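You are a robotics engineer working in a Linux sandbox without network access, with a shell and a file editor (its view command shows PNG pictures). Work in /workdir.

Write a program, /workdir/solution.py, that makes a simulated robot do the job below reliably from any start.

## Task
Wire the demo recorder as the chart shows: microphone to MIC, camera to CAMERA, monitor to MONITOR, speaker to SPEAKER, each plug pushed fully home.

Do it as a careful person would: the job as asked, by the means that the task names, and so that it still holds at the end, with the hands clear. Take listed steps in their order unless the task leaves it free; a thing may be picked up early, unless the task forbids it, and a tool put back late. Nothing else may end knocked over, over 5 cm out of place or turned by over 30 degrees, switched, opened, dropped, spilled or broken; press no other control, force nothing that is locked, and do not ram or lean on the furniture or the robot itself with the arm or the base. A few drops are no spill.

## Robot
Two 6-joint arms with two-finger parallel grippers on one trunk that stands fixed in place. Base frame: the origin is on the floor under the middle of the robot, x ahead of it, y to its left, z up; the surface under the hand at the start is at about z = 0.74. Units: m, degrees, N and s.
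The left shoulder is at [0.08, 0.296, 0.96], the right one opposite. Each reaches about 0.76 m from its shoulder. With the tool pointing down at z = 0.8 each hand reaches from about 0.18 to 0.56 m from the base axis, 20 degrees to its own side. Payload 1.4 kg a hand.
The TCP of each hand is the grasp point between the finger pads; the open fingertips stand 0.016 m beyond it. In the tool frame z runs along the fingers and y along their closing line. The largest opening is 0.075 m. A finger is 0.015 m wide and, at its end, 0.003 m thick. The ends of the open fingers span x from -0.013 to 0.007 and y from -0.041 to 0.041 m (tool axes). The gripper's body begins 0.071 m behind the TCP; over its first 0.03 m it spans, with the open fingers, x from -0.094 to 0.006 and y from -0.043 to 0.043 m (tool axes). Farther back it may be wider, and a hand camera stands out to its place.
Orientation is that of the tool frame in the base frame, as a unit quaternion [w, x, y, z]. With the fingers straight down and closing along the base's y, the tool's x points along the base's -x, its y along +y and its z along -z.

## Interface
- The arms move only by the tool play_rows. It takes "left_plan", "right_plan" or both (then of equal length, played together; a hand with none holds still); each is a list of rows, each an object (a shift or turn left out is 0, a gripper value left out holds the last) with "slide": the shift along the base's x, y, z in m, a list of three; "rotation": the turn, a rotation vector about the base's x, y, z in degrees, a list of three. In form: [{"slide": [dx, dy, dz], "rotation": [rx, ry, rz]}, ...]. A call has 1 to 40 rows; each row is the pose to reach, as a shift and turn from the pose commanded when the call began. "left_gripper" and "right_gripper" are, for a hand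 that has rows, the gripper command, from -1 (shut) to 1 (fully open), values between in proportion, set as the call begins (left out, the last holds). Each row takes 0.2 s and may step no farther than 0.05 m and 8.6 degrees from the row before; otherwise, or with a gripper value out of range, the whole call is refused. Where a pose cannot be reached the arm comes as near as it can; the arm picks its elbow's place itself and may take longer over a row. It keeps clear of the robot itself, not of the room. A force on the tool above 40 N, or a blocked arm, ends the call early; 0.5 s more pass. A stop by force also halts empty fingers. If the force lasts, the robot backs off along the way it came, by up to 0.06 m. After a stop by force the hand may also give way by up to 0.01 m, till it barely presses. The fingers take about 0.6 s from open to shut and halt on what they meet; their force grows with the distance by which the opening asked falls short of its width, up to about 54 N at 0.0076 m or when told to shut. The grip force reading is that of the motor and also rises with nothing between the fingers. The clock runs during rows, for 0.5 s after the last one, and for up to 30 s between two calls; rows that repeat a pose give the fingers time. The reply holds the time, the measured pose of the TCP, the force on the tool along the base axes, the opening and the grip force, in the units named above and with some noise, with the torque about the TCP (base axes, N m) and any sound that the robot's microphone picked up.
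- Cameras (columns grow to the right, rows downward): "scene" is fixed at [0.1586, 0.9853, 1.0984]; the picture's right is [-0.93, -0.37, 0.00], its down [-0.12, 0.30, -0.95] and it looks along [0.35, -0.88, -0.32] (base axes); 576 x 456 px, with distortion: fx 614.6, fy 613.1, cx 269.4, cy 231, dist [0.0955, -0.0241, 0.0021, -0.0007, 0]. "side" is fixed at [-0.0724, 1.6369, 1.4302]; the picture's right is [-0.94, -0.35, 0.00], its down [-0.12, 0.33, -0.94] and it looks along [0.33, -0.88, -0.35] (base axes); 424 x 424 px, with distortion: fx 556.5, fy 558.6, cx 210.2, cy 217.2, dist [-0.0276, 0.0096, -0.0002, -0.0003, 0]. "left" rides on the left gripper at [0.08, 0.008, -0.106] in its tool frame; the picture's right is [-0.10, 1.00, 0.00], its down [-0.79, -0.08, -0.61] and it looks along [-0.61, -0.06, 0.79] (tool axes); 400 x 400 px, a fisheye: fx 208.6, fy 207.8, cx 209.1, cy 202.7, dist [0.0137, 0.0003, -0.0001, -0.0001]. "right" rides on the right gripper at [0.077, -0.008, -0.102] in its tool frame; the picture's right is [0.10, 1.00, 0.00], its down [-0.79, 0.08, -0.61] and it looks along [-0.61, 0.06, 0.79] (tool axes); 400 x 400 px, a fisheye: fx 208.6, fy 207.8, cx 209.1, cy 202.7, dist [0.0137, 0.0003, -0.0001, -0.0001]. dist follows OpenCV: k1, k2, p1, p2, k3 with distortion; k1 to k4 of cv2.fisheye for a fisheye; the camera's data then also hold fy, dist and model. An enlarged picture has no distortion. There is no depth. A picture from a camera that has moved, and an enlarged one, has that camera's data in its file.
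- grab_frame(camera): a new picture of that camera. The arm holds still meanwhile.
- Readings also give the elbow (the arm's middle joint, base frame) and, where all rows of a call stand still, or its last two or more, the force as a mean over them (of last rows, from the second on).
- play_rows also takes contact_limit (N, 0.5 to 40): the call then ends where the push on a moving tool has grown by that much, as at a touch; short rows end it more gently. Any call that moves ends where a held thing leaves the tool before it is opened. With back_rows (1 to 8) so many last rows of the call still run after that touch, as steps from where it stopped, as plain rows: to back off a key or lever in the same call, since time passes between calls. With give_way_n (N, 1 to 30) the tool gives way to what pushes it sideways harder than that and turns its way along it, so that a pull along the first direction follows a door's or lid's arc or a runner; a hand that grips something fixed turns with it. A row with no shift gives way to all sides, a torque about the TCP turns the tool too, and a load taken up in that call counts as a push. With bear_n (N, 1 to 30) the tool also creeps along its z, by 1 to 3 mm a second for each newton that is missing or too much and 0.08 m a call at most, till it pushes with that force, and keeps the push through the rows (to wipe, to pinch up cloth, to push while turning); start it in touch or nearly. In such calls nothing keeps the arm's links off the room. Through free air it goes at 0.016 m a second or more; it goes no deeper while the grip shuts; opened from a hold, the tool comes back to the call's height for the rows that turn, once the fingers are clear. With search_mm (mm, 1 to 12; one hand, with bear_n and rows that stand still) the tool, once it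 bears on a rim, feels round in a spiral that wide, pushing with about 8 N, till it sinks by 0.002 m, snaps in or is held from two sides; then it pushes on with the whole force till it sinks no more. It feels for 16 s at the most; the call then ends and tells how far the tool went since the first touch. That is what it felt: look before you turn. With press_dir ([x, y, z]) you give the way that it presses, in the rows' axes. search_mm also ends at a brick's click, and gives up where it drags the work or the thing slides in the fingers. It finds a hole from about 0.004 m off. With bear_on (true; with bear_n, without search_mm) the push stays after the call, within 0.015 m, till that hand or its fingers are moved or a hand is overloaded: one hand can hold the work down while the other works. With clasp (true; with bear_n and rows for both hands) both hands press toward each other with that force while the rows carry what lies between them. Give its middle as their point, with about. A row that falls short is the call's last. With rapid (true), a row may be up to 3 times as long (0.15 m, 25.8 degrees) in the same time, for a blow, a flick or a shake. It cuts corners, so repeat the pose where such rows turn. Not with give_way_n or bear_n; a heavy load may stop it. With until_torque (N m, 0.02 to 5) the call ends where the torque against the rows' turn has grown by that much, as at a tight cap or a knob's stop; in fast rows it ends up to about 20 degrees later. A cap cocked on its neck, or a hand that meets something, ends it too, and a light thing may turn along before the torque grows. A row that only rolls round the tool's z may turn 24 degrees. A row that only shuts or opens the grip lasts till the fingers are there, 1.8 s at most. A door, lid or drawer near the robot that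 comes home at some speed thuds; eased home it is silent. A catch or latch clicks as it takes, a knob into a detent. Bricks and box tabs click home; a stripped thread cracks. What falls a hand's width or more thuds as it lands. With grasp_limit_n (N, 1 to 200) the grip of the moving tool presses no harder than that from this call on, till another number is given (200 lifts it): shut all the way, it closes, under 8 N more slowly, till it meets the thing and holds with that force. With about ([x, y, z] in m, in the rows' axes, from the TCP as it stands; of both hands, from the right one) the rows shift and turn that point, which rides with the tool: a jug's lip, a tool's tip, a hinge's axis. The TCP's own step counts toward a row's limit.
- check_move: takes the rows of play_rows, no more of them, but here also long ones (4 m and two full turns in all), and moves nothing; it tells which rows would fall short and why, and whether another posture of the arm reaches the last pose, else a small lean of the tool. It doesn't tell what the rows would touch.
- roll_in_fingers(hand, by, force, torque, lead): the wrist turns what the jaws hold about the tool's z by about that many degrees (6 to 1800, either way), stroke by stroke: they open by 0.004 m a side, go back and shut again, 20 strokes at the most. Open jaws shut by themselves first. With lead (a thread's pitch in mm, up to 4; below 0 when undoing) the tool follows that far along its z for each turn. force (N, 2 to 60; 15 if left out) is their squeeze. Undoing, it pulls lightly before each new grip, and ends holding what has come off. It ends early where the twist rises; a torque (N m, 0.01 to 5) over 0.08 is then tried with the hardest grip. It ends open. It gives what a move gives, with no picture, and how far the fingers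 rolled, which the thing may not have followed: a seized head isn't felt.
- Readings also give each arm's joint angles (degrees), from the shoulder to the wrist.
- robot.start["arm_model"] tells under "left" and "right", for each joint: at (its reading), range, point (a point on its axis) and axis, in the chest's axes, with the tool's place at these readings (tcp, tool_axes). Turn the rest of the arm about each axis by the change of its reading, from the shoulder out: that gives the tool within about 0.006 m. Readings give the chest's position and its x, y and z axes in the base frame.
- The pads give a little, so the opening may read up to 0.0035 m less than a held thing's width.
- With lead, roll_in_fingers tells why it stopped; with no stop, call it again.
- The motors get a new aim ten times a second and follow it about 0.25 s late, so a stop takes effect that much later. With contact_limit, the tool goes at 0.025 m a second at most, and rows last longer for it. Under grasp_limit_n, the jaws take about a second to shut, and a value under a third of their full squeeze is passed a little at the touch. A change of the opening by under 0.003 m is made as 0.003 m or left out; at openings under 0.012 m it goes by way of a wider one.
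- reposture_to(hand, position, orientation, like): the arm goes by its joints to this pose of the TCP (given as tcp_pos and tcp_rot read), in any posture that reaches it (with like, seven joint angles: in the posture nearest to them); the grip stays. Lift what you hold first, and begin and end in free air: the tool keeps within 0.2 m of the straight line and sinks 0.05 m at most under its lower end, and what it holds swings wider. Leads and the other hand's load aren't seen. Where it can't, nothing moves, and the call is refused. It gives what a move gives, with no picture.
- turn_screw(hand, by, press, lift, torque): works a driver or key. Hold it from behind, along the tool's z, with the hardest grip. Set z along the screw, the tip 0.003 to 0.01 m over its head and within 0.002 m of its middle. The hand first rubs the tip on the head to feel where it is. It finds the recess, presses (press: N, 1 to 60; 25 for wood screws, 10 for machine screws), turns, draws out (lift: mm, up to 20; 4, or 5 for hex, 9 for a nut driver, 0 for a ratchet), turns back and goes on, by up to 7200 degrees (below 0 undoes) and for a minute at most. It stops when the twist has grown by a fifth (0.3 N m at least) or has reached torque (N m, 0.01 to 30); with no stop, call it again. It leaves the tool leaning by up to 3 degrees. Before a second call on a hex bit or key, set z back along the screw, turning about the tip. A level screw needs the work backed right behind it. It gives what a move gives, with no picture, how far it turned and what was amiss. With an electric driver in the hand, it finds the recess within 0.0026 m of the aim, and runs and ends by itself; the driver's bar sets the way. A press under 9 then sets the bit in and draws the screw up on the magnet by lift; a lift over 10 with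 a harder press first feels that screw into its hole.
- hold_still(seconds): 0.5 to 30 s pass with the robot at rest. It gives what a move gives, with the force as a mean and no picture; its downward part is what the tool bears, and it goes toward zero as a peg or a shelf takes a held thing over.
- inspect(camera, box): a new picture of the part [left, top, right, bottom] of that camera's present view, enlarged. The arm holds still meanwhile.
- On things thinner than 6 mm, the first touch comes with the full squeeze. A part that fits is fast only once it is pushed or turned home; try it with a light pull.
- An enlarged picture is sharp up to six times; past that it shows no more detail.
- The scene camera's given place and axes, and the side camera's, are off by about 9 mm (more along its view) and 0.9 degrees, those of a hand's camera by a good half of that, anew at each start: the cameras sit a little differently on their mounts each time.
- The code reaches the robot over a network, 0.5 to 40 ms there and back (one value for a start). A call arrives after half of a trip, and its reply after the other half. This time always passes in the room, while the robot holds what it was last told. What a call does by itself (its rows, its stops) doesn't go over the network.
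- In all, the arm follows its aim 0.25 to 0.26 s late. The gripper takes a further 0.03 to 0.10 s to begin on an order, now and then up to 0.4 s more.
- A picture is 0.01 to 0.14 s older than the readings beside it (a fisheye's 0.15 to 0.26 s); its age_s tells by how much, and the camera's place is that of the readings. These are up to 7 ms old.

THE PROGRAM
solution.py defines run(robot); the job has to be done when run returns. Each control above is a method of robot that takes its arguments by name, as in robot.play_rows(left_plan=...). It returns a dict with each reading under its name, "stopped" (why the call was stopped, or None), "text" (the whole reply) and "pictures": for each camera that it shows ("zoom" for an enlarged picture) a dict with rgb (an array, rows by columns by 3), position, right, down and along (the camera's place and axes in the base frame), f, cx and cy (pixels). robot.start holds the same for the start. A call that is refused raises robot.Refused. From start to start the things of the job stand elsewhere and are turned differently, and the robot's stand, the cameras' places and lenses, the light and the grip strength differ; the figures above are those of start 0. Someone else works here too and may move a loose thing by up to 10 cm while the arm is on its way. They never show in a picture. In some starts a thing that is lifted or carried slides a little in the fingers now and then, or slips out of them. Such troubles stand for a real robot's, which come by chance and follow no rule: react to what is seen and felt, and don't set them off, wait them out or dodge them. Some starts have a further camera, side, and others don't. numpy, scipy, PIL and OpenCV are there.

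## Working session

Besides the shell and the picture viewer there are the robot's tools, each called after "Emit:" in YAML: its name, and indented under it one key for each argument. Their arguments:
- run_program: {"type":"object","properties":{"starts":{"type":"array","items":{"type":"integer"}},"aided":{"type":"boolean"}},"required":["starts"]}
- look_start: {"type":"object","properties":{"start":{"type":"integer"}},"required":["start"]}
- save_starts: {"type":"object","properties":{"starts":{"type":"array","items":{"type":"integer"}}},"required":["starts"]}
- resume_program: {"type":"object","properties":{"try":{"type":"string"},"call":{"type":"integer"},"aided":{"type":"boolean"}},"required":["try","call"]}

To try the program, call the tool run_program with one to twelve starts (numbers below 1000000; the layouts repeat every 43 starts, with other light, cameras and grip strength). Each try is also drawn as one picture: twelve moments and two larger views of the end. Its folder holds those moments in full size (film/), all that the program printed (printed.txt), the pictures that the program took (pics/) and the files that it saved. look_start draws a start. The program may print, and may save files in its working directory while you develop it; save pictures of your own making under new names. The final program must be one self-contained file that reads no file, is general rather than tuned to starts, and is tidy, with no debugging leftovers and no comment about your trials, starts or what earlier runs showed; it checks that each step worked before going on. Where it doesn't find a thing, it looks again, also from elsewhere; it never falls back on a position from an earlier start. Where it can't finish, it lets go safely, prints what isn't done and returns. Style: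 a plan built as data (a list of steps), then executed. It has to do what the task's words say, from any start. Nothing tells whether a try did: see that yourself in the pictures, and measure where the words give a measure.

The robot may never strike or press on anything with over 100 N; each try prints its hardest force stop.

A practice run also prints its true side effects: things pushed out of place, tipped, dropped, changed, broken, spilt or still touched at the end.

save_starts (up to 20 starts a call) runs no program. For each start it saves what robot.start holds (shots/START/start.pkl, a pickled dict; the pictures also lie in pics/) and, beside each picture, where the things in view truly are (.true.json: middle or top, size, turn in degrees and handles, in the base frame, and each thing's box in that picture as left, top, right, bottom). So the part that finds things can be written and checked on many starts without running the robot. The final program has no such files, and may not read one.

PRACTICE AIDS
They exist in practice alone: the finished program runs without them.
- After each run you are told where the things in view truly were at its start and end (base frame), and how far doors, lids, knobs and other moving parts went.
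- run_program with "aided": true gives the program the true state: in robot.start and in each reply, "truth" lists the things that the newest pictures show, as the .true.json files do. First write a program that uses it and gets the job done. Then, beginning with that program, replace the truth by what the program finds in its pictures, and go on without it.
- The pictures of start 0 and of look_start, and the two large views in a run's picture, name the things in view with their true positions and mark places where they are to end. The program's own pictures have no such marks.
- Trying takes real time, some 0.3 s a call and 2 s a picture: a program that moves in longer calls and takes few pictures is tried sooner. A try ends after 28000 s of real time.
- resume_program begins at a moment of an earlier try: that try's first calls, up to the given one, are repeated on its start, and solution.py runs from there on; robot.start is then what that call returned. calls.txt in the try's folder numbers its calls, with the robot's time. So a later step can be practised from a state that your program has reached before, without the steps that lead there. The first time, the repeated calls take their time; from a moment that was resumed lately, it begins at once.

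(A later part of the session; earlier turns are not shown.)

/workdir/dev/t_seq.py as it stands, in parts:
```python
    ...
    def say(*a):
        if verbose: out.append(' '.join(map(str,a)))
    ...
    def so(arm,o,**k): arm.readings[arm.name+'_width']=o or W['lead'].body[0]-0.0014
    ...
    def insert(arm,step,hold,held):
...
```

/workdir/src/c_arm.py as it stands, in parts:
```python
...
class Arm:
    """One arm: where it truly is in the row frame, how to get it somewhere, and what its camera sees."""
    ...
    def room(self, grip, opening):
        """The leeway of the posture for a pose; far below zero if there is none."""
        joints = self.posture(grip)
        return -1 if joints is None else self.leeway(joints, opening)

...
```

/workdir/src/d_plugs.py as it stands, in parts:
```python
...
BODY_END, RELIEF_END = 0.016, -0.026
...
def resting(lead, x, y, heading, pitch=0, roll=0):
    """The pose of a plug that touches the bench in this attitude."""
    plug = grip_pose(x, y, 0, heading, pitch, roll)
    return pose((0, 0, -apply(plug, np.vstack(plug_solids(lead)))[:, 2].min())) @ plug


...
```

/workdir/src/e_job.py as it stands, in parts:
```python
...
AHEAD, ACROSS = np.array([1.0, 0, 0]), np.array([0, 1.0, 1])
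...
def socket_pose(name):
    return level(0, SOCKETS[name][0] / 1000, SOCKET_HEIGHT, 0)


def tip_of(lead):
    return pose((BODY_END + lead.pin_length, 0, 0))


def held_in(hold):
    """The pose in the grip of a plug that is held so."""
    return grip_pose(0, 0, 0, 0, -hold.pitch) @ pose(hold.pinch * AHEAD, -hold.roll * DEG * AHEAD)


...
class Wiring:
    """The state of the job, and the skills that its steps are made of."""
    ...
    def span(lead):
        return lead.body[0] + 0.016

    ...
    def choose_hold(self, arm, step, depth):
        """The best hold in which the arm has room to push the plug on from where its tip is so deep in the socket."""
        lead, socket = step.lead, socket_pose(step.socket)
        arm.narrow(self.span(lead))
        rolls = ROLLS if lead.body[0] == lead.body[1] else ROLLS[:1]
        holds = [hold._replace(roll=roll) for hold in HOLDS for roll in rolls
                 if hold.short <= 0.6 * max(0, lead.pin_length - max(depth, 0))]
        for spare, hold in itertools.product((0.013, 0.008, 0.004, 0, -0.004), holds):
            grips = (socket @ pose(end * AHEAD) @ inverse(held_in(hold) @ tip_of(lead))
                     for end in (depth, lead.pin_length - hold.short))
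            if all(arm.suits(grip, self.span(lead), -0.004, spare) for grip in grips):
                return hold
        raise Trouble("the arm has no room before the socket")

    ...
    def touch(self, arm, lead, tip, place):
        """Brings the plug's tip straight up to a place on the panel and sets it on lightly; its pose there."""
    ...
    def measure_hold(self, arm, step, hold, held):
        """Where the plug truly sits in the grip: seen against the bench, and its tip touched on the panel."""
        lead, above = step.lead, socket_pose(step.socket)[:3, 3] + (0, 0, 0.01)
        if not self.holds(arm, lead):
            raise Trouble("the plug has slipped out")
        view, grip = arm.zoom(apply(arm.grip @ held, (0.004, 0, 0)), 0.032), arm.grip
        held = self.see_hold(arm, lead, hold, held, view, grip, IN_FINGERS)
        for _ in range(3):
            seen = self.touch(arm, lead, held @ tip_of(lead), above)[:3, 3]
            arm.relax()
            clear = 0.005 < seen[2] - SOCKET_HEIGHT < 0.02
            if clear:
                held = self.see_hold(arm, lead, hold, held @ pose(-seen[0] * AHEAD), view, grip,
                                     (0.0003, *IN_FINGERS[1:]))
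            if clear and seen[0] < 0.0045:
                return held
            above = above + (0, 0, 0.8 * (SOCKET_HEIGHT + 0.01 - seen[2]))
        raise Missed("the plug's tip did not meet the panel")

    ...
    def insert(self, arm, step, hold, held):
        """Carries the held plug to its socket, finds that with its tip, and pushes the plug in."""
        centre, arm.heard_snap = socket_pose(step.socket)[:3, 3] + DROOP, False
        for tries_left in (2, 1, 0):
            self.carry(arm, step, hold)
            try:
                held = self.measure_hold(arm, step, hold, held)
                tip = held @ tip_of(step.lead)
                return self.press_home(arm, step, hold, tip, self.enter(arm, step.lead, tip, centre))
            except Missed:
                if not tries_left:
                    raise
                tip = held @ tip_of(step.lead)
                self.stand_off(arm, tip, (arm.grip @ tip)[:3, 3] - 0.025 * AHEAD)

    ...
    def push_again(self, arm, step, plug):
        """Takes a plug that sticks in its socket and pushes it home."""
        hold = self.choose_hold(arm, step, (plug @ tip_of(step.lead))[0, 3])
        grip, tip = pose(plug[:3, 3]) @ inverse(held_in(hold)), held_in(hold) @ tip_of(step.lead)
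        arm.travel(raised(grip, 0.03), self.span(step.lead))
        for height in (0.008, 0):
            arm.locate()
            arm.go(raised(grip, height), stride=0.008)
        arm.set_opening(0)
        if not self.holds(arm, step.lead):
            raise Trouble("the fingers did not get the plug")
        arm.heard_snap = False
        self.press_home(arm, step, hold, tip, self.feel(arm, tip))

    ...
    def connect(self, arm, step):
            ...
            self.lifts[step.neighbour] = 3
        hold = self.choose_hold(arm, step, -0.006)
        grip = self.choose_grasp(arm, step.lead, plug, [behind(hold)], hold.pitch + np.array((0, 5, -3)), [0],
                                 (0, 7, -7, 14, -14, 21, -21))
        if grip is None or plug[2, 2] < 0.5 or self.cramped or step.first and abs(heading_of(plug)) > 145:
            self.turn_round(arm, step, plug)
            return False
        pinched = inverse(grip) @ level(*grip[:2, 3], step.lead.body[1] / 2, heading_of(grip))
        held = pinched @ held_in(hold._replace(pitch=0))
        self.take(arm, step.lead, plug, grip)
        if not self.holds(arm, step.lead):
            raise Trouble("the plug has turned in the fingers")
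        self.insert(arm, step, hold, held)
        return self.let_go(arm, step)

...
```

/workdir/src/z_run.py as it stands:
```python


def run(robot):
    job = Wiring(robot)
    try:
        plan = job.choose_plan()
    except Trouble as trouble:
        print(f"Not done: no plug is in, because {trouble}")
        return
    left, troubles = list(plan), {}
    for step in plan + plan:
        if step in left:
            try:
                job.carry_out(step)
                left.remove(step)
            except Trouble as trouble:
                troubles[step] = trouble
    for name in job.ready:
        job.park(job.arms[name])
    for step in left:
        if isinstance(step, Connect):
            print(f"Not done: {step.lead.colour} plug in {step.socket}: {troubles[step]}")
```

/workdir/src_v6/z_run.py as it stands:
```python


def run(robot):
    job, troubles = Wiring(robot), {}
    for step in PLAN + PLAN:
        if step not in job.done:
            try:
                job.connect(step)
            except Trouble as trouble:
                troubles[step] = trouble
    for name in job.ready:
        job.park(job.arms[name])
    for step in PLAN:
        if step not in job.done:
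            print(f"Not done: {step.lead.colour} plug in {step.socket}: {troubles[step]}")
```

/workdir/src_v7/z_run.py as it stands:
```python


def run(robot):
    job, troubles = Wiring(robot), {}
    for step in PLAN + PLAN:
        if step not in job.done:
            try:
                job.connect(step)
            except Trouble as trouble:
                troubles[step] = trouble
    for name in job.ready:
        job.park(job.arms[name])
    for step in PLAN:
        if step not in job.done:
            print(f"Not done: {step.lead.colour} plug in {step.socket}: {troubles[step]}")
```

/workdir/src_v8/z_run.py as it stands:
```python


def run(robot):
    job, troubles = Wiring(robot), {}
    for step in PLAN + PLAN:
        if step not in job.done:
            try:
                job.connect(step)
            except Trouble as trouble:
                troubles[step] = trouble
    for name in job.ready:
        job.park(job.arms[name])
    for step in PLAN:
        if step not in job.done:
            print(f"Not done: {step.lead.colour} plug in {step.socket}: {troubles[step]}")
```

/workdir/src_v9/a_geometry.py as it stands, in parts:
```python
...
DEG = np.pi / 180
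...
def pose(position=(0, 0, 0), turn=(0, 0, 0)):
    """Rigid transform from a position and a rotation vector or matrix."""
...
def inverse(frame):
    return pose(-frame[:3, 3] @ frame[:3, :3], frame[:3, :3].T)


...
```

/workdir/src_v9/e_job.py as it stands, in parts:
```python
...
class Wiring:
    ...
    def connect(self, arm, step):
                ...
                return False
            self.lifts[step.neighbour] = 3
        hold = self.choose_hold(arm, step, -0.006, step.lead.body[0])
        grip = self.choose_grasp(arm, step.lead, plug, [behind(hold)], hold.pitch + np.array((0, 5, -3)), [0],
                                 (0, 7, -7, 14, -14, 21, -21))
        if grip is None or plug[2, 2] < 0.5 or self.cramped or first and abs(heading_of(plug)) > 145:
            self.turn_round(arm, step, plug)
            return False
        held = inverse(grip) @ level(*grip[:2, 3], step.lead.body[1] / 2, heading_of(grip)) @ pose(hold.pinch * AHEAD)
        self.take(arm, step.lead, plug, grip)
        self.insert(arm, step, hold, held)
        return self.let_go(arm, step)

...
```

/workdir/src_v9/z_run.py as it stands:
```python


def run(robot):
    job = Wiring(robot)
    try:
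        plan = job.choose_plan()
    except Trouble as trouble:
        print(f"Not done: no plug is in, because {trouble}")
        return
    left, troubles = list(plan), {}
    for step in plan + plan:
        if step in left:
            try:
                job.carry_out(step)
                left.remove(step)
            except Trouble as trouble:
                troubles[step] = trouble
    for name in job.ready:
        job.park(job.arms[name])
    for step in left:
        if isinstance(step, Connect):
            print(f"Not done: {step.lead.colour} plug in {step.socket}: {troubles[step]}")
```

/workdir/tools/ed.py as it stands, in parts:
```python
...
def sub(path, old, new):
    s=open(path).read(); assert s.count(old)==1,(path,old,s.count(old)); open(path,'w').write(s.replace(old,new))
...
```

```bash
cd /workdir && cat src/d_plugs.py; cat dev/trace.py; cat dev/t_seq.py; cat tools/ed.py
```

```text
# ---------------------------------------------------------------- the plugs and how they are seen

# A plug's frame sits in the middle of its body, x toward the pin. Sections are (width, height).
# A pin that has sunk deeper than `entry` is in its socket, not on the rim.
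Lead = namedtuple("Lead", "colour body pin pin_length entry")
RED = Lead("red", (0.0147, 0.0147), (0.0063, 0.0063), 0.030, 0.0028)
GREY = Lead("grey", (0.021, 0.012), (0.014, 0.0045), 0.009, 0.0011)
BLACK = Lead("black", (0.021, 0.012), (0.014, 0.0045), 0.009, 0.0011)
GREEN = Lead("green", (0.012, 0.012), (0.0035, 0.0035), 0.014, 0.0018)
BODY_END, RELIEF_END = 0.016, -0.026
EDGE_KERNEL = np.float32([[1, 2, 3, 4, 5, 0, -5, -4, -3, -2, -1]]) / 15


def ring(x, width, height):
    """Points round a cross-section: a circle, or a rectangle with rounded corners."""
    angle = np.arange(24) * 15 * DEG + 7.5 * DEG
    round_part = np.c_[np.cos(angle), np.sin(angle)]
    radius = width / 2 if width == height else 0.0016
    return np.c_[np.full(24, x), np.sign(round_part) * (np.array([width, height]) / 2 - radius) + radius * round_part]


def plug_solids(lead):
    """Body, strain relief and pin, as convex solids."""
    tip, blunt = BODY_END + lead.pin_length, np.array(lead.pin) - 0.4 * lead.pin[1]
    edge = 0.0003 if lead.body[0] == lead.body[1] else 0.0011
    return (np.vstack([ring(end * (BODY_END - inset), *(np.array(lead.body) - 2 * (edge - inset)))
                       for end in (1, -1) for inset in (0, edge)]),
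            np.vstack([ring(RELIEF_END, 0.0055, 0.0055), ring(-BODY_END, 0.008, 0.008)]),
            np.vstack([ring(BODY_END, *lead.pin), ring(tip - 0.3 * lead.pin[1], *lead.pin), ring(tip, *blunt)]))


def ramp(values, low, high):
    return np.float32(np.clip((values - low) / (high - low), 0, 1))


def tones_of(view):
    return np.log(cv2.GaussianBlur(view.rgb, (0, 0), 1.0 if view.model is None else 0.5) + 10)


def likeness(view, lead, hidden):
    """Per pixel, from 0 to 1: how much it looks like this lead's plastic, and how little like the bench."""
    tones = tones_of(view)
    free = tones[~hidden & (view.rgb.sum(2) > 150)][::7]
    warmth = np.where(abs(free[:, 0] - free[:, 1] - 0.12) < 0.22, free[:, 0] - free[:, 2], -1)
    wood = np.median(free[warmth >= np.percentile(warmth, 75) - 0.08], axis=0)
    red, green, blue = (tones - wood).transpose(2, 0, 1)
    neutral = ramp(blue - red, 0.06, 0.26)
    plain = ramp(abs(red - green), 0.5, 0.3)
    plastic = {"red": ramp(red - green + 0.7 * np.maximum(blue - green, 0), 0.12, 0.42),
               "green": ramp(green - red, 0.15, 0.45),
               "grey": neutral * plain * ramp(green, -0.95, -0.7),
               "black": ramp(red, -0.55, -1.0) * plain}[lead.colour]
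    return plastic, np.max([plastic, neutral, ramp(red, -0.55, -0.9)], axis=0)


def outline(view, solids, plug, hidden):
    """Points of the plug (in its frame) on its silhouette, their outward normals in the picture, and their solids."""
    shapes = [np.float32(view.project(apply(plug, solid))) for solid in solids]
    hulls = [cv2.convexHull(shape, returnPoints=False)[:, 0] for shape in shapes]
    spacing = 0.0012 * view.focal[0] / np.linalg.norm(view.local(plug[:3, 3]))
    found = []
    for part, (solid, shape, hull) in enumerate(zip(solids, shapes, hulls)):
        closed = np.r_[hull, hull[0]]
        run = np.r_[0, np.cumsum(np.linalg.norm(np.diff(shape[closed], axis=0), axis=1))]
        for place in np.arange(spacing / 2, run[-1], spacing):
            edge = np.searchsorted(run, place) - 1
            share = (place - run[edge]) / (run[edge + 1] - run[edge])
            first, second = closed[edge:edge + 2]
            pixel = shape[first] + share * (shape[second] - shape[first])
            normal = unit((shape[second] - shape[first])[::-1] * (1, -1))
            normal *= np.sign(normal @ (pixel - shape.mean(0)))
            beyond = pixel + 0.7 * spacing * normal
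            if not (0 <= beyond.min() and (beyond < view.size - 1).all()) or hidden[int(beyond[1]), int(beyond[0])]:
                continue
            if all(cv2.pointPolygonTest(shapes[other][hulls[other]], beyond.tolist(), False) < 0
                   for other in range(len(solids)) if other != part):
                found.append((solid[first] + share * (solid[second] - solid[first]), normal, part))
    return [np.array(column) for column in zip(*found)] if len(found) > 8 else None


def fit_plug(view, lead, guess, spread, hidden, reaches=(0.005, 0.003, 0.0015, 0.001)):
    """Fits a plug's silhouette to a picture: its pose, and the share of the silhouette that was found there."""
    images, solids = (*likeness(view, lead, hidden), tones_of(view)), plug_solids(lead)
    step = 0.0002 * view.focal[0] / np.linalg.norm(view.local(guess[:3, 3]))
    state, agreed, prior = np.zeros(7), 0, np.diag(np.r_[spread, step] ** 2)
    for reach in reaches:
        edge = outline(view, solids, guess @ pose(state[:3], state[3:6]), hidden)
        if edge is None:
            return guess, 0
        points, normals, parts = edge

        def pixels(trial):
            return view.project(apply(guess @ pose(trial[:3], trial[3:6]), points)) + trial[6] * normals

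        offsets = np.arange(-int(reach / 0.0002) - 5, int(reach / 0.0002) + 6) * step
        lines = np.float32(pixels(state)[:, None] + offsets[:, None] * normals[:, None])
        profiles = [cv2.remap(image, lines[..., 0], lines[..., 1], cv2.INTER_LINEAR, borderMode=cv2.BORDER_REPLICATE)
                    for image in images]
        plastic, foreign, tones = (cv2.filter2D(profile, -1, EDGE_KERNEL)[:, 5:-5] for profile in profiles)
        contrast = np.abs(tones).max(2)
        drops = 0.65 * np.where(parts[:, None] == 2, foreign, plastic) + 0.55 * contrast / (contrast + 0.15)
        if lead in (RED, GREEN):
            # An edge with the same vivid colour beyond it is only that of a shadow.
            drops *= 1 - 0.9 * profiles[0][:, 10:]
        offsets = offsets[5:-5]
        best = (drops * (1 - 0.3 * (offsets / offsets[-1]) ** 2)).argmax(1)
        near = np.maximum(drops, 0) ** 2 * (abs(offsets - offsets[best][:, None]) < 2.5 * step) + 1e-9
        seen = pixels(state) + (near @ offsets / near.sum(1))[:, None] * normals
        weight = ramp(drops.max(1), 0.12, 0.5) * np.where(parts == 2, 0.6, 1)

        def errors(trial):
            return ((pixels(trial) - seen) * normals).sum(1) / (1.5 * step)

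        state = fit(lambda trial: errors(trial) * weight, np.zeros(7), prior, state, 2.0, 4)[0]
        agreed = np.mean(((abs(errors(state)) < 2.2) * (weight > 0.25))[parts < 2]) if (parts < 2).any() else 0
    return guess @ pose(state[:3], state[3:6]), agreed


def resting(lead, x, y, heading, pitch=0, roll=0):
    """The pose of a plug that touches the bench in this attitude."""
    plug = grip_pose(x, y, 0, heading, pitch, roll)
    return pose((0, 0, -apply(plug, np.vstack(plug_solids(lead)))[:, 2].min())) @ plug


def fit_lying(view, lead, guess, spread, hidden, dips=()):
    """Fits a plug on the bench. Its cable may dip its nose, and roll a flat one part way or onto its narrow side."""
    place = *guess[:2, 3], heading_of(guess)
    best = fit_plug(view, lead, resting(lead, *place), spread, hidden)
    if best[1] > (0.93 if dips else 0.85):
        return best
    loose = np.maximum(spread, (0, 0, 0.0015, 8 * DEG, 5 * DEG, 0))
    fits = [fit_plug(view, lead, resting(lead, *place, -dip), loose, hidden) for dip in dips]
    # Seen from behind, the top face alone looks like a dipped plug that lies farther on.
    fits = [(plug, agreed - 25 * max(0, (inverse(guess) @ plug)[0, 3])) for plug, agreed in fits if plug[2, 0] < -0.07]
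    if lead.body[0] != lead.body[1]:
        fits.append(fit_plug(view, lead, resting(lead, *place, 0, 90), spread[[0, 2, 1, 3, 5, 4]], hidden))
        loose = np.maximum(spread, (0, 0, 0.001, 8 * DEG, 0, 0))
        fits += [fit_plug(view, lead, resting(lead, *place, 0, roll), loose, hidden) for roll in (20, -20) if dips]
    return max([best] + [other for other in fits if other[1] > 0.25 + 0.77 * best[1]], key=lambda result: result[1])


def plastic_on(view, lead, hidden, frame, xs, ys):
    """Map of this lead's plastic on a patch of a frame's xy plane, in steps of 1 mm; one half where it is hidden."""
    x, y = np.mgrid[slice(*xs, 0.001), slice(*ys, 0.001)]
    points = apply(frame, np.dstack([x, y, 0 * x]))
    shown = view.sees(points) & (view.sample(points, np.float32(hidden)) == 0)
    return np.where(shown, view.sample(points, likeness(view, lead, hidden)[0]), 0.5)


def streaks(mask):
    """Those blots of a map that are long enough to be pieces of a lead."""
    _, labels, stats, _ = cv2.connectedComponentsWithStats(np.uint8(mask))
    return mask & (stats[:, 2:4].max(1) > 45)[labels]


def spot_plugs(view, lead, hidden):
    """Likely poses of this lead's plugs on the bench, with their scores, best first."""
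    step, half = 0.001, 30
    x, y = np.mgrid[-0.22:0.22:step, -0.22:0.22:step]
    plane = np.dstack([x + view.frame[0, 3], y + view.frame[1, 3], np.full_like(x, lead.body[1] / 2)])
    steep = unit(view.frame[:3, 3] - plane)[..., 2] > 0.5
    shown = np.float32(view.sees(plane) & steep & (view.sample(plane, np.float32(hidden)) == 0))
    plastic, foreign = (view.sample(plane, image) * shown for image in likeness(view, lead, hidden))
    foreign = np.maximum(0.4 * (1 - shown), 0.5 * (foreign + plastic))
    offsets = np.dstack(np.mgrid[-half:half + 1, -half:half + 1] * step)
    scores = []
    for heading in range(0, 360, 10):
        ahead, aside = (offsets @ level(0, 0, 0, heading)[:2, :2]).transpose(2, 0, 1)
        aside = abs(aside) - lead.body[0] / 2
        body = (abs(ahead) < BODY_END) & (aside < 0)
        relief = (ahead < -BODY_END) & (ahead > RELIEF_END - 0.003) & (aside < 0.003 - lead.body[0] / 2)
        around = (abs(ahead) < 0.027) & (aside < 0.009) & (aside > 0.003)
        around |= (abs(abs(ahead) - 0.023) < 0.004) & (aside > 0.006 - lead.body[0] / 2) & (aside < 0.003) & (ahead < 0)
        around |= (abs(ahead - (0.028 if lead is GREY else 0.023)) < 0.004) & (aside < 0.003)
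        scores.append(cv2.filter2D(plastic, -1, np.float32(0.85 * body / body.sum() + 0.15 * relief / relief.sum()))
                      - cv2.filter2D(foreign, -1, np.float32(around / around.sum())))
    on_top = (plane[..., 0] > BENCH_EDGE + 0.003) & (abs(plane[..., 1]) < BENCH_SIDE - 0.003)
    best, turn, found = np.max(scores, axis=0) * on_top, np.argmax(scores, axis=0), []
    while best.max() > 0.4 and len(found) < 4:
        at = np.unravel_index(best.argmax(), best.shape)
        found.append((best[at], level(*plane[at], 10 * turn[at])))
        best[np.linalg.norm(plane - plane[at], axis=2) < 0.04] = 0
    return found


# ======================= development tracing (not part of the final program)
import pickle, time, os, traceback, functools as _ft
np.set_printoptions(suppress=True, linewidth=200, precision=1)
_LOG = open('trace.txt', 'w'); KEEP = []; _R = {}
def say(*a): print('%4d' % len(_R['r'].log), *a, file=_LOG, flush=True)
def show(T): return 'None' if T is None else '(%.1f %.1f %.1f | %.1f %.1f %.1f)' % (*T[:3, 3] * 1000, *Rotation.from_matrix(T[:3, :3]).as_euler('ZYX', degrees=True))
def g6(d): return d * [1e3, 1e3, 1e3, 57.3, 57.3, 57.3]
class Recorder:
    def __init__(self, robot, offset=0):
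        self._r = robot; self.start = robot.start; self.Refused = robot.Refused; self.log = [None] * offset
    def __getattr__(self, name):
        f = getattr(self._r, name)
        def call(**k):
            r = f(**k); self.log.append((name, k, {a: b for a, b in r.items() if a != 'pictures'}))
            odd = [l for l in r.get('text', '').split('\n') if l and not l.startswith(('clock', 'left_', 'right_', 'chest')) and 'joints allow' not in l and not l.startswith('stops so far')]
            if odd and name not in ('grab_frame', 'inspect', 'check_move'): say('   [%s]' % name, ' | '.join(odd))
            return r
        return call
def keep(tag, view, **k):
    d = dict(view.__dict__); d['rgb'] = cv2.imencode('.jpg', np.uint8(view.rgb), [cv2.IMWRITE_JPEG_QUALITY, 97, cv2.IMWRITE_JPEG_SAMPLING_FACTOR, cv2.IMWRITE_JPEG_SAMPLING_FACTOR_444])[1]
    if 'hidden' in k: k['hidden'] = np.packbits(k['hidden'])
    KEEP.append(dict(tag=tag, call=len(_R['r'].log), view=d, **k)); return len(KEEP) - 1
def wrap_(owner, name, after=None, before=None):
    f = owner[name] if isinstance(owner, dict) else getattr(owner, name)
    @_ft.wraps(f)
    def g(*a, **k):
        _R.setdefault('stack', []).append(name)
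        try:
            c = before(*a, **k) if before else None
            r = f(*a, **k)
            if after: after(r, c, *a, **k)
            return r
        except Trouble as t:
            if not getattr(t, 'said', 0): say('!!', '/'.join(_R['stack']), t); t.said = 1
            raise
        finally: _R['stack'].pop()
    if isinstance(owner, dict): owner[name] = g
    else: setattr(owner, name, g)
def caller(): return _R['stack'][-2] if len(_R['stack']) > 1 else ''
def _fit(r, c, view, lead, guess, spread, hidden, *a, **k):
    i = keep(caller(), view, P=r[0], guess=guess, lead=lead.colour, hidden=hidden, spread=spread)
    say('  fit#%d' % i, caller(), show(r[0]), 'q %.2f' % r[1], 'rel', show(inverse(guess) @ r[0]))
def _spot(r, c, view, lead, hidden):
    i = keep('spot', view, P=r[0][1] if r else None, lead=lead.colour, hidden=hidden); say('  spot#%d' % i, [('%.2f' % s, '%.0f %.0f %.0f' % (*P[:2, 3] * 1000, heading_of(P))) for s, P in r])
def _reg(r, c, arm, view, *a, **k):
    d = g6(gap(arm.grip, c))
    if not r and caller() not in ('survey', 'take', 'crossed') or caller() in ('find_devices', 'calibrate') or r and k.get('bent') and caller() != 'grip_under_load': say('  reg#%d' % keep('reg', view, hidden=arm.hidden(view, 0.0)), caller(), r, d)
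def scene(tag='scene'):
    keep(tag, View(_R['r'].grab_frame(camera='scene')['pictures']['scene']))
def snap(job, name):
    d = dict(job.__dict__); d.pop('robot'); d['calls'] = len(_R['r'].log)
    d['arms'] = {n: {k: (dict(v.__dict__) if k == 'chain' else v) for k, v in a.__dict__.items() if k != 'robot'} for n, a in job.arms.items()}
    d['done'] = list(_R.get('done', [])); d['plugged'] = [l.colour for l in job.plugged]; d['lodged'] = [s.socket for s in job.lodged]; d['lifts'] = {k.colour: v for k, v in job.lifts.items()}; d['last_seen'] = {k.colour: v for k, v in job.last_seen.items()}
    if not os.path.exists(f'snap_{name}.pkl'): pickle.dump(d, open(f'snap_{name}.pkl', 'wb'))
def restore(job, path):
    d = pickle.load(open(path, 'rb')); _R['r'].log = [None] * d.pop('calls')
    for n, v in d['arms'].items():
        c = Chain.__new__(Chain); c.__dict__.update(v['chain']); v['chain'] = c
        a = Arm.__new__(Arm); a.__dict__.update(v); a.robot = _R['r']; d['arms'][n] = a
    _R['done'] = d.pop('done'); PLAN = [s for s in (LEFT_HANDED_PLAN if d['row'][1, 0] > 0.4 else TWO_HANDED_PLAN) if isinstance(s, Connect)]; d['plugged'] = {s.lead for s in PLAN if s.lead.colour in d['plugged']}; d['lodged'] = {s for s in PLAN if s.socket in d['lodged']}; d['last_seen'] = {s.lead: d['last_seen'][s.lead.colour] for s in PLAN if s.lead.colour in d['last_seen']}
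    d['lifts'] = Counter({s.lead: d.get('lifts', {}).get(s.lead.colour, 0) for s in PLAN})
    d.setdefault('cramped', False); d.setdefault('tipping', globals().get('TIP', 1)); job.__dict__.update(d); job.robot = _R['r']
G = globals()
wrap_(G, 'fit_plug', _fit); wrap_(G, 'spot_plugs', _spot)
wrap_(G, 'guess_rows', lambda r, c, v: say('  rows', [show(x) for x in r]))
wrap_(Arm, 'register', _reg, lambda arm, *a, **k: arm.grip)
wrap_(Arm, 'calibrate_fingertips', lambda r, c, arm: say('  tips', r, g6(arm.state[MOUNT])))
for n in ('go', 'travel', 'grip_under_load'): wrap_(Arm, n)
wrap_(Wiring, 'tip_over', lambda r, c, job, arm, *a: (say(' tipped', show(arm.grip)), keep('tipped', arm.look())))
for n in ('find_devices', 'identify', 'survey', 'look_down', 'insert', 'carry', 'lay_down', 'let_go', 'park', 'push_again', 'connect', 'fetch', 'stand_off'): wrap_(Wiring, n)
wrap_(Wiring, 'see_hold', lambda r, c, *a: say(' hold', show(r)))
wrap_(Wiring, 'measure_hold')
wrap_(Wiring, 'crossed', lambda r, c, *a: say(' crossed', r))
wrap_(Wiring, 'in_the_way', lambda r, c, *a: say(' in the way', r))
wrap_(Wiring, 'lay_aside', lambda r, c, job, arm, lead, p: (say(' laid aside', show(arm.grip)), job.survey(arm, lead, (-0.05, arm.side * 0.45), 0.17)))
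wrap_(Wiring, 'seen_in_socket', lambda r, c, *a: say(' in socket', show(r)))
wrap_(Wiring, 'calibrate', lambda r, c, job, arm: (say('calibrated', arm.name, 'row', show(job.row)), snap(job, 'cal_' + arm.name)))
def nm(step): return getattr(step, 'socket', 'fetch_' + step.lead.colour)
wrap_(Wiring, 'carry_out', lambda r, c, job, step: (say('DONE' if isinstance(step, Connect) else 'FETCHED', nm(step)), _R.setdefault('done', []).append(nm(step))), lambda job, step: (say('== step', nm(step)), snap(job, nm(step))))
wrap_(Wiring, 'choose_hold', lambda r, c, job, arm, step, depth, opening: say(' use', r, 'room %.1f' % (1000 * arm.room(socket_pose(step.socket) @ pose(depth * AHEAD) @ inverse(held_in(r) @ tip_of(step.lead)), opening))))
wrap_(Wiring, 'lay_out', lambda r, c, job, arm, *a: (say(' laid out', show(arm.grip)), scene()))
wrap_(Wiring, 'find_plug', lambda r, c, *a: say(' plug', show(r)))
wrap_(Wiring, 'take', lambda r, c, job, arm, lead, plug, grip: say(' took at', show(grip), 'w %.1f' % (arm.opening * 1000)))
wrap_(Wiring, 'turn_round', lambda r, c, job, arm, *a: say(' laid', show(arm.grip)))
wrap_(Wiring, 'recover', None, lambda job, arm, step: (say(' recover w %.1f' % (arm.opening * 1000)), keep('recover', arm.look())))
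wrap_(Wiring, 'push', lambda r, c, job, arm, tip, seen, places, forces: _R.update(push='F %.0f f %s w %.1f' % (np.max(forces), arm.reading('force').round(), arm.opening * 1000) + (' from %s' % ((seen[:3, 3] - places[0]) * 1000) if caller() == 'touch' else '')))
wrap_(Wiring, 'feel', lambda r, c, *a: say('  ' + caller(), show(r), _R.pop('push', '')))
for n in ('enter', 'press_home', 'touch'): wrap_(Wiring, n)
RESUME = globals().get('RESUME')
_choose = Wiring.choose_plan
def _plan(self):
    plan = (LEFT_HANDED_PLAN if self.row[1, 0] > 0.4 else TWO_HANDED_PLAN) if RESUME else _choose(self)
    say('plan of', len(plan))
    return [s for s in plan if nm(s) not in _R.get('done', [])][:globals().get('STEPS', 99)]
Wiring.choose_plan = _plan
_init = Wiring.__init__
def _new(self, robot):
    if RESUME: restore(self, RESUME)
    else: _init(self, robot)
    _R['job'] = self
Wiring.__init__ = _new
_run = run
def run(robot):
    _R['r'] = robot = Recorder(robot); t0 = time.time()
    try: _run(robot)
    except Exception: traceback.print_exc(file=_LOG); raise
    finally:
        say('real %.0f s cpu %.0f s' % (time.time() - t0, time.process_time()))
        pickle.dump(KEEP, open('keep.pkl', 'wb')); pickle.dump(robot.log, open('log.pkl', 'wb'))
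# kinematic dry run of the left-handed plan with perception stubbed
from t_g import *
import lib, replay, glob, time
def put(arm,joints):
    T=arm.chain.forward(joints)[0]; r=arm.readings
    r[arm.name+'_tcp_pos']=T[:3,3]; r[arm.name+'_tcp_rot']=np.roll(Rotation.from_matrix(T[:3,:3]).as_quat(),1)
    q=np.zeros(7); q[arm.chain.used]=joints/DEG; r[arm.name+'_joint angles']=q
def S(T): 
    h,d,r=Rotation.from_matrix(T[:3,:3]).as_euler('ZYX',degrees=True); return '(%d %d %d|%d %d %d)'%(*np.round(T[:3,3]*1000),round(h),round(-d),round(r))
def why(arm,goals,stride=0.016):
    stops=[arm.numbers(arm.grip)]; q=arm.joints; o=[]
    for goal in map(arm.numbers,goals):
        length=max(np.linalg.norm((goal-stops[-1])[:3]),0.27*DEG*np.linalg.norm((goal-stops[-1])[3:]))
        stops+=list(np.linspace(stops[-1],goal,int(length/stride)+2)[1:])
    for st in stops[1:]:
        g=grip_pose(*st); q,miss=arm.joints_for(g,q); c,l=arm.clearance(g,arm.opening),arm.leeway(q,arm.opening)
        if miss>0.0005 or c<0.012 or l<0: o.append('%s miss %.1f clear %.0f lee %.0f %s'%(S(g),miss*1e3,c*1e3,l*1e3,(q/DEG).round()))
    return 'WHY '+' / '.join(o[:4])
def dry(args):
    s,seed,verbose=args; out=[]
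    def say(*a):
        if verbose: out.append(' '.join(map(str,a)))
    j=turned(s); rng=np.random.default_rng(seed); W={'plug':None,'lead':None}
    snaps=sorted(glob.glob('/workdir/runs/03[36]_start*/snap_speaker.pkl'))
    if seed:
        d=pickle.load(open(snaps[seed%len(snaps)],'rb'))
        for n,a in j.arms.items():
            a.state=d['arms'][n]['state'].copy(); a.state[STAND]=np.r_[rng.normal(0,0.005,3),np.array([0,0,rng.normal(0,1)])*DEG]
            # keep the mean of the tilt out, so that the row stays level with the stand
    def drive(arm,path,touching=False,opening=None,**k):
        put(arm,path[-1])
        if opening is not None: arm.readings[arm.name+'_width']=opening
    Arm.drive=drive
    Arm.locate=lambda *a,**k:True
    Arm.zoom=lambda *a,**k:None; Arm.look=lambda *a,**k:None; Arm.hidden=lambda *a,**k:None; Arm.register=lambda *a,**k:True
    Arm.calibrate_fingertips=lambda a:(say('  tips',S(a.grip)),True)[1]
    Arm.relax=lambda a:None
    def so(arm,o,**k): arm.readings[arm.name+'_width']=o or W['lead'].body[0]-0.0014
    Arm.set_opening=so
    lib.fit_lying=lambda v,l,p,*a,**k:(p,1.0)
    lib.fit_plug=lambda v,l,p,*a,**k:(p,1.0)
    if not hasattr(Arm,'_go'): Arm._go=Arm.go
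    def go(arm,*g,**k):
        if len(g)>2: say('  go',*map(S,g))
        try: return Arm._go(arm,*g,**k)
        except Trouble: out.append(why(arm,g)); raise
    Arm.go=go
    if not hasattr(Arm,'_tr'): Arm._tr=Arm.travel
    def travel(arm,g,*a,**k):
        try: return Arm._tr(arm,g,*a,**k)
        except Trouble: out.append('noway %s>%s %s'%(S(arm.grip),S(g),(arm.joints/DEG).round())); raise
    Arm.travel=travel
    P=plugs(s); loose={l:P[l][0] for l in P}
    def find_plug(arm,lead,side,first,usual):
        W['lead']=lead; p=loose[lead]
        for place in (j.last_seen.get(lead,usual),p[:2,3]): j.look_down(arm,*place,0.1)
        say('  look',S(arm.grip),'at',S(p)); return p
    j.find_plug=find_plug
    def take(arm,lead,plug,grip):
        say('  take',S(grip),'room %.0f'%(1000*arm.room(grip,j.span(lead)))); Wiring.take(j,arm,lead,plug,grip); W['flip']=180*(plug[:2,0]@grip[:2,0]<0)
    j.take=take
    def lay_down(arm,lead):
        g=arm.grip; loose[lead]=resting(lead,*g[:2,3],heading_of(g)+W['flip']); say('  lay',S(g)); Wiring.lay_down(j,arm,lead)
    j.lay_down=lay_down
    def insert(arm,step,hold,held):
        j.carry(arm,step,hold); f=arm.grip; tip=held@tip_of(step.lead); c=socket_pose(step.socket)[:3,3]; o=[]
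        for up in (0.01,0):
            for dist in (0.026,0.016,0.006): j.stand_off(arm,tip,c+(-dist,0,up)); o.append('%d'%round(np.arcsin((arm.grip@tip)[2,0])/DEG))
        r=arm.room(pose(c-0.003*AHEAD)@inverse(tip),arm.opening)
        say('  front',S(f),tuple(hold),*o,'room %.1f'%(r*1000))
        if r<0.004: out.append('TIGHT %s %.1f'%(step.socket,r*1000))
        if hold.pitch<-17 : out.append('%s:%d'%(step.socket,hold.pitch))
        W['depth']=step.lead.pin_length-hold.short; j.lodged.add(step)
        put(arm,arm.joints_for(pose(c+W['depth']*AHEAD)@inverse(tip),arm.joints)[0])
        y=c[1]+(-0.25 if step.track else 0); loose[step.lead]=resting(step.lead,-0.085 if y>-0.1 else -0.12,y,-95)
    j.insert=insert
    def seen(arm,step):
        if Wiring.seen_in_socket(j,arm,step) is None: out.append('UNSEEN')
        say('  check',S(arm.grip)); return socket_pose(step.socket)@pose((W['depth']-step.lead.pin_length-BODY_END,0,0))
    j.seen_in_socket=seen; j.feel=lambda arm,tip:arm.grip@tip
    def press(arm,step,hold,tip,seen_):
        say('  again',tuple(hold),'room %.1f'%(1000*arm.room(arm.grip,j.span(step.lead)))); W['depth']=step.lead.pin_length-hold.short
    j.press_home=press
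    def recover(arm,step): raise RuntimeError(sys.exc_info()[1])
    j.recover=recover
    def park(arm): Wiring.park(j,arm); say('  park',arm.name,S(arm.grip)) if abs(arm.tool_read[1,3])>0.38 else out.append('NOPARK')
    j.park=park
    plan=j.choose_plan()
    for step in plan:
        nm=getattr(step,'socket','fetch '+step.lead.colour); say(nm); t=time.process_time()
        try: j.carry_out(step)
        except (RuntimeError,Trouble) as e:
            import traceback; c=e.__context__ or e
            out.append('FAIL %s %s %s'%(nm,e,'/'.join(f.name for f in traceback.extract_tb(c.__traceback__)[1:])))
            if isinstance(step,Fetch): loose[step.lead]=resting(step.lead,*step.place,90)
            else: j.plugged.add(step.lead); loose[step.lead]=resting(step.lead,-0.1,socket_pose(step.socket)[1,3]-0.25,-95)
            arm=j.arms[step.hand]; put(arm,arm.joints_for(arm.nearest(-0.12,-0.1,0.15,0,-20),arm.chain.facing(apply(ROW,(-0.12,-0.1,0.15))))[0])
        say('  cpu %.0f'%(time.process_time()-t))
    for a in j.arms.values(): j.park(a)
    return '%d/%d '%(s,seed)+('\n' if verbose else '; ').join(out)
if __name__=='__main__':
    if len(sys.argv)>2: print(dry((int(sys.argv[1]),int(sys.argv[2]),True)))
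    else:
        [print(dry((s,k,False)),flush=True) for k in range(*eval(sys.argv[1])) for s in (10,15,39)]
A,B,C,D,J,Z=['/workdir/src/'+n for n in('a_geometry.py','b_panels.py','c_arm.py','d_plugs.py','e_job.py','z_run.py')]
T='/workdir/dev/trace.py'
def sub(path, old, new):
    s=open(path).read(); assert s.count(old)==1,(path,old,s.count(old)); open(path,'w').write(s.replace(old,new))
def method(path, name, new):
    """replace a whole method/function by new text"""
    import re
    s=open(path).read(); m=re.search(r'^( *)def %s\(.*?(?=^\1(?:def|@|# --|class)|^\S|\Z)'%name,s,re.S|re.M); assert m,name
    body=m.group(0); tail=body[len(body.rstrip('\n')):]
    open(path,'w').write(s[:m.start()]+(new.strip('\n')+tail if new.strip() else '')+s[m.end():])
```

```bash
cd /workdir && cat dev/t_g.py; python3 - <<'E'
import sys; sys.path.insert(0,'tools')
from ed import *
sub(T,"lambda r, c, job, arm, step, depth, opening: say(' use', r, 'room %.1f' % (1000 * arm.room(socket_pose(step.socket) @ pose(depth * AHEAD) @ inverse(held_in(r) @ tip_of(step.lead)), opening))))",
"lambda r, c, job, arm, step, depth: say(' use', r, 'room %.1f' % (1000 * arm.room(socket_pose(step.socket) @ pose(depth * AHEAD) @ inverse(held_in(r) @ tip_of(step.lead)), job.span(step.lead)))))")
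S='/workdir/dev/t_seq.py'
sub(S,"    Arm.relax=lambda a:None\n","    Arm.relax=lambda a:None\n    Arm.confirms=lambda a,p:True\n")
sub(S,"y=c[1]+(-0.25 if step.track else 0)","y=c[1]+(-0.25 if step.first else 0)")
sub(S,"resting(step.lead,*step.place,90)","resting(step.lead,*step.stage,90)")
E
tools/build.sh src/z_run.py dev/trace.py; cd dev; time OMP_NUM_THREADS=1 python3 t_seq.py 10 0
```

```text
from t_map import *
from truth import truth
L={'red':RED,'grey':GREY,'black':BLACK,'green':GREEN}
def plugs(s):
    out={}
    for t in truth(s):
        if 'plug' in t['name']:
            lead=L[t['name'].split()[0]]; h=wrap(t['yaw']+45)
            c=apply(inverse(ROW),t['centre']); P=level(*c,h)@pose((-(lead.pin_length-0.01)/2,0,0))
            out.setdefault(lead,[]).append(P)
    return {l:sorted(v,key=lambda P:P[0,3]) for l,v in out.items()}
if __name__=='__main__':
  for s in (10,15,39):
    for lead,Ps in plugs(s).items():
        print(s,lead.colour,[show(P)[:-10] for P in Ps])
        for name in ('left','right'):
            if name=='right' and lead in(RED,GREY): continue
            arm=j.arms[name]; P=Ps[0]; found=[]
            for along in (0.012,0,-0.006,-0.014):
              for pitch in (-45,-32,-24,-17,-12,0,6,12,17,22):
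                for roll in (0,12,-12):
                  sk=[k for k in (0,7,-7,14,-14,21,-21,32,-32,45,-45) if (lambda g: ok(arm,g,0.003) and arm.clearance(g,lead.body[0]+0.016)>0.004)(on_bench(grip_pose(*apply(P,(along,0,0))[:2],0,heading_of(P)+180+k,pitch,roll),lead.body[0]+0.016))]
                  if sk: found.append((abs(sk[0])+2*abs(roll)+abs(along)*500+2*max(0,pitch),along,pitch,roll,sk[0]))
            print('     ',name,[f[1:] for f in sorted(found)[:5]])
10/0   park right (-620 -501 210|-65 -32 0)
  tips (-110 -80 80|0 -32 0)
fetch red
  park right (-621 -497 210|-65 -32 0)
  look (-65 276 100|0 -17 0) at (-85 276 7|-177 0 0)
  take (-85 276 5|48 -45 0) room 24
  go (-54 311 140|-62 -24 0) (30 316 230|-90 -24 0) (22 312 367|-54 -18 25) (-72 299 361|-27 -10 20) (-38 21 359|-85 -6 17) (-129 -273 284|-89 -1 5) (-130 -200 210|-90 -24 0) (-130 -120 110|-90 -24 0) (-130 -20 40|-90 -24 0)
  lay (-130 -20 40|-90 -24 0)
  look (-110 -20 100|0 -32 0) at (-130 -20 7|90 0 0)
  cpu 4
microphone
  park right (-621 -497 210|-65 -32 0)
  look (-110 -20 100|0 -32 0) at (-130 -20 7|90 0 0)
  take (-130 -20 4|-90 -24 0) room 41
  lay (-120 -30 34|-160 -24 0)
  look (-100 -30 100|0 -32 0) at (-120 -30 7|20 0 0)
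  take (-122 -31 4|20 -23 0) room 70
  front (-55 230 60|0 -20 0) (-23, 0.003, 0.01, -18) 0 0 0 0 0 0 room 16.0
microphone:-23
  check (-60 255 95|0 -18 0)
  check (-60 255 95|0 -18 0)
  again (-20, 0.013, 0, 0) room 19.3
  check (-60 255 95|0 -18 0)
  cpu 2
MIC
  park right (-621 -497 210|-65 -32 0)
  look (-65 5 100|0 -32 0) at (-85 5 7|-95 0 0)
  take (-84 11 6|-95 -12 0) room 44
  front (-100 59 60|0 -37 0) (-12, 0.007, 0, 18) 0 0 0 -6 0 0 room 15.1
  check (-75 84 95|0 -18 0)
  cpu 1
fetch grey
  park right (-621 -497 210|-65 -32 0)
  look (-7 340 100|35 -32 0) at (-24 329 6|-162 0 0)
  take (-24 329 3|32 -32 0) room 31
  go (-9 310 140|28 -24 0) (-4 349 230|-31 -24 0) (21 364 369|-51 -21 26) (-74 348 362|-21 -12 22) (-38 28 359|-85 -7 17) (-129 -313 284|-89 0 5) (-130 -240 210|-90 -24 0) (-130 -160 110|-90 -24 0) (-130 -60 40|-90 -24 0)
  lay (-130 -60 40|-90 -24 0)
  look (-110 -60 100|0 -32 0) at (-130 -60 6|90 0 0)
  cpu 3
camera
  park right (-621 -497 210|-65 -32 0)
  look (-110 -60 100|0 -32 0) at (-130 -60 6|90 0 0)
  take (-130 -60 4|-90 -24 0) room 69
  lay (-120 -70 34|-160 -24 0)
  look (-100 -70 100|0 -32 0) at (-120 -70 6|20 0 0)
  take (-131 -74 5|20 -20 0) room 92
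  front (-100 141 60|0 -42 0) (-20, 0.013, 0, 0) -12 0 0 -6 0 0 room 17.9
camera:-20
  check (-60 166 95|0 -34 0)
  cpu 1
CAMERA
  park right (-621 -497 210|-65 -32 0)
  look (-65 -84 100|0 -32 0) at (-85 -84 6|-95 0 0)
  take (-84 -78 6|-95 0 0) room 97
  front (-100 3 60|0 -30 0) (0, 0.007, 0, 0) 0 0 0 0 0 0 room 34.9
  check (-75 28 95|0 -18 0)
  cpu 0
fetch black
  park left (-54 375 210|-25 -32 0)
  tips (-140 -220 45|0 -12 0)
  park left (-54 375 210|-25 -32 0)
  look (-134 -426 100|0 -2 0) at (-54 -426 6|-175 0 0)
  take (-54 -426 7|5 10 0) room 39
  go (-34 -415 117|-20 12 2) (-70 -415 207|-20 12 2) (-48 -418 315|-20 36 4) (-140 -415 326|-20 12 1) (-140 -361 327|-20 12 4) (-130 -307 277|-19 11 7) (-134 -236 195|-18 -1 7) (-137 -156 103|-18 -13 5) (-137 -56 33|-18 -14 7)
  lay (-137 -56 33|-18 -14 7)
  look (-117 -56 100|0 -2 0) at (-137 -56 6|162 0 0)
  cpu 3
MONITOR
  park right (-621 -497 210|-65 -32 0)
  look (-117 -56 100|0 -32 0) at (-137 -56 6|162 0 0)
  take (-137 -56 4|-18 -24 0) room 32
  lay (-110 -80 34|-170 -24 0)
  look (-90 -80 100|0 -32 0) at (-110 -80 6|10 0 0)
  take (-116 -81 6|10 0 0) room 73
  front (-100 -53 60|0 -30 0) (0, 0.007, 0, 0) 0 0 0 0 0 0 room 74.4
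  check (-75 -28 95|0 -18 0)
  cpu 1
monitor
  park right (-621 -497 210|-65 -32 0)
  look (-100 -278 100|0 -32 0) at (-120 -278 6|-95 0 0)
  take (-119 -272 6|-95 0 0) room 146
  front (-100 -191 60|0 -30 0) (0, 0.007, 0, 0) 0 0 0 0 0 0 room 153.6
  check (-75 -166 95|0 -18 0)
  cpu 0
SPEAKER
  park right (-621 -497 210|-65 -32 0)
  look (-70 -368 100|-35 -2 0) at (-45 -385 6|-170 0 0)
  take (-45 -385 7|-22 10 0) room 44
  lay (-120 -260 37|-108 10 0)
  look (-100 -260 100|0 -32 0) at (-120 -260 6|72 0 0)
  take (-120 -260 4|-108 -24 0) room 91
  lay (-120 -260 34|-180 -24 0)
  look (-100 -260 100|0 -32 0) at (-120 -260 6|0 0 0)
  take (-126 -260 6|0 0 0) room 110
  go (-100 -230 150|29 -10 0) (-100 -84 150|38 -10 0) (-85 -84 100|30 -15 0) (-100 -109 60|0 -30 0)
  front (-100 -109 60|0 -30 0) (0, 0.007, 0, 0) 0 0 0 0 0 0 room 110.4
  check (-75 -84 95|0 -18 0)
  cpu 4
speaker
  park right (-621 -497 210|-65 -32 0)
  look (-104 -345 100|-35 -2 0) at (-120 -334 6|-95 0 0)
  take (-119 -328 6|-95 0 0) room 115
  front (-100 -285 60|0 -30 0) (0, 0.007, 0, 0) 0 0 0 0 0 0 room 99.4
  check (-75 -260 95|0 -18 0)
  cpu 0
  park left (-54 375 210|-25 -32 0)
  park right (-621 -497 210|-65 -32 0)
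real	0m21.027s
user	0m20.841s
sys	0m0.096s
```

```bash
cd /workdir && python3 - <<'E'
import sys; sys.path.insert(0,'tools')
from ed import *
sub(J,'''def tip_of(lead):
    return pose((BODY_END + lead.pin_length, 0, 0))
''','''def tip_of(lead, roll=0):
    """The end of the pin in the plug's frame, with axes that are level while the plug is rolled so."""
    return pose((BODY_END + lead.pin_length, 0, 0), -roll * DEG * AHEAD)
''')
sub(J,"pose(hold.pinch * AHEAD, -hold.roll * DEG * AHEAD)","pose(hold.pinch * AHEAD)")
sub(J,"inverse(held_in(hold) @ tip_of(lead))","inverse(held_in(hold) @ tip_of(lead, hold.roll))")
sub(J,"seen = self.touch(arm, lead, held @ tip_of(lead), above)","seen = self.touch(arm, lead, held @ tip_of(lead, hold.roll), above)")
sub(J,'''                tip = held @ tip_of(step.lead)
                return self''','''                tip = held @ tip_of(step.lead, hold.roll)
                return self''')
sub(J,'''                tip = held @ tip_of(step.lead)
                self.stand_off''','''                tip = held @ tip_of(step.lead, hold.roll)
                self.stand_off''')
sub(J,'''        grip, tip = pose(plug[:3, 3]) @ inverse(held_in(hold)), held_in(hold) @ tip_of(step.lead)
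''','''        grip = pose(plug[:3, 3], hold.roll * DEG * AHEAD) @ inverse(held_in(hold))
        tip = held_in(hold) @ tip_of(step.lead, hold.roll)
''')
sub(J,"held = pinched @ held_in(hold._replace(pitch=0))","held = pinched @ pose(hold.pinch * AHEAD)")
sub(T,"inverse(held_in(r) @ tip_of(step.lead))","inverse(held_in(r) @ tip_of(step.lead, r.roll))")
sub('/workdir/dev/t_seq.py',"tip=held@tip_of(step.lead)","tip=held@tip_of(step.lead,hold.roll)")
E
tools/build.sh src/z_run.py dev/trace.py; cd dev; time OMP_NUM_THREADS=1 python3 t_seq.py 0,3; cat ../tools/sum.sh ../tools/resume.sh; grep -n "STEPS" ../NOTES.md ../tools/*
```

```text
10/0 microphone:-23; camera:-20
15/0 microphone:-23; camera:-20
39/0 microphone:-23; camera:-20
10/1 microphone:-23; camera:-20
15/1 microphone:-23; camera:-20
39/1 microphone:-23; camera:-20
10/2 microphone:-23; camera:-20
15/2 microphone:-23; camera:-20
39/2 microphone:-23; camera:-20
#!/bin/bash
# sum.sh RUN: per start, troubles and notable events
for d in /workdir/runs/$1_start*; do s=${d##*start}; echo "== $s (L$((s%43))) $(grep -c DONE $d/trace.txt)/8 $(grep real $d/trace.txt | cut -c1-24) $(cat $d/printed.txt | cut -c1-90 | head -3 | tr '\n' ';')"
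awk '/== step/{st=$4} /!!/{m=$0; sub(/.*!! [^ ]* /,"",m); n=split($3,p,"/"); k=st":"p[n]":"substr(m,1,32); if(!(k in c))o[++i]=k; c[k]++} /laid aside/{k=st":ASIDE"; if(!(k in c))o[++i]=k; c[k]++} /tipped/{k=st":TIP"; if(!(k in c))o[++i]=k; c[k]++} /thud/{k=st":THUD"; if(!(k in c))o[++i]=k; c[k]++} / laid \(/{t[st]++; if(t[st]>1||st~/^[a-z]/){k=st":turn"; if(!(k in c))o[++i]=k; c[k]++}} /Traceback/{print "TRACEBACK"} END{for(j=1;j<=i;j++) if(o[j]!~/press_home|follow/) printf "%s%s; ", o[j], (c[o[j]]>1?" x"c[o[j]]:""); if(i)print ""}' $d/trace.txt; done
#!/bin/bash
# resume.sh RUN SNAP : build a dev solution that resumes from that snapshot; prints the call number
cd /workdir; d=$(ls -d runs/$1* | head -1); echo "RESUME='/workdir/$d/snap_$2.pkl'" > dev/_resume.py
tools/build.sh src/z_run.py dev/_resume.py dev/trace.py
python3 -c "import pickle,sys;sys.path.insert(0,'dev');print('$d',pickle.load(open('$d/snap_$2.pkl','rb'))['calls'])"
real	3m20.104s
user	3m19.960s
sys	0m0.092s
```

```bash
cd /workdir && cat >> dev/trace.py <<'E'
class GiveUp(Exception): pass
_recover = Wiring.recover
def _rec(self, arm, step):
    _R['nrec'] = _R.get('nrec', 0) + 1
    _recover(self, arm, step)
    if _R['nrec'] >= globals().get('GIVE_UP', 999): say('GIVING UP'); raise GiveUp()
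Wiring.recover = _rec
_run2 = run
def run(robot):
    with suppress(GiveUp): _run2(robot)
E
echo "GIVE_UP=5" > dev/_opt.py
tools/build.sh src/z_run.py dev/_opt.py dev/trace.py
```

```text
(no output)
```

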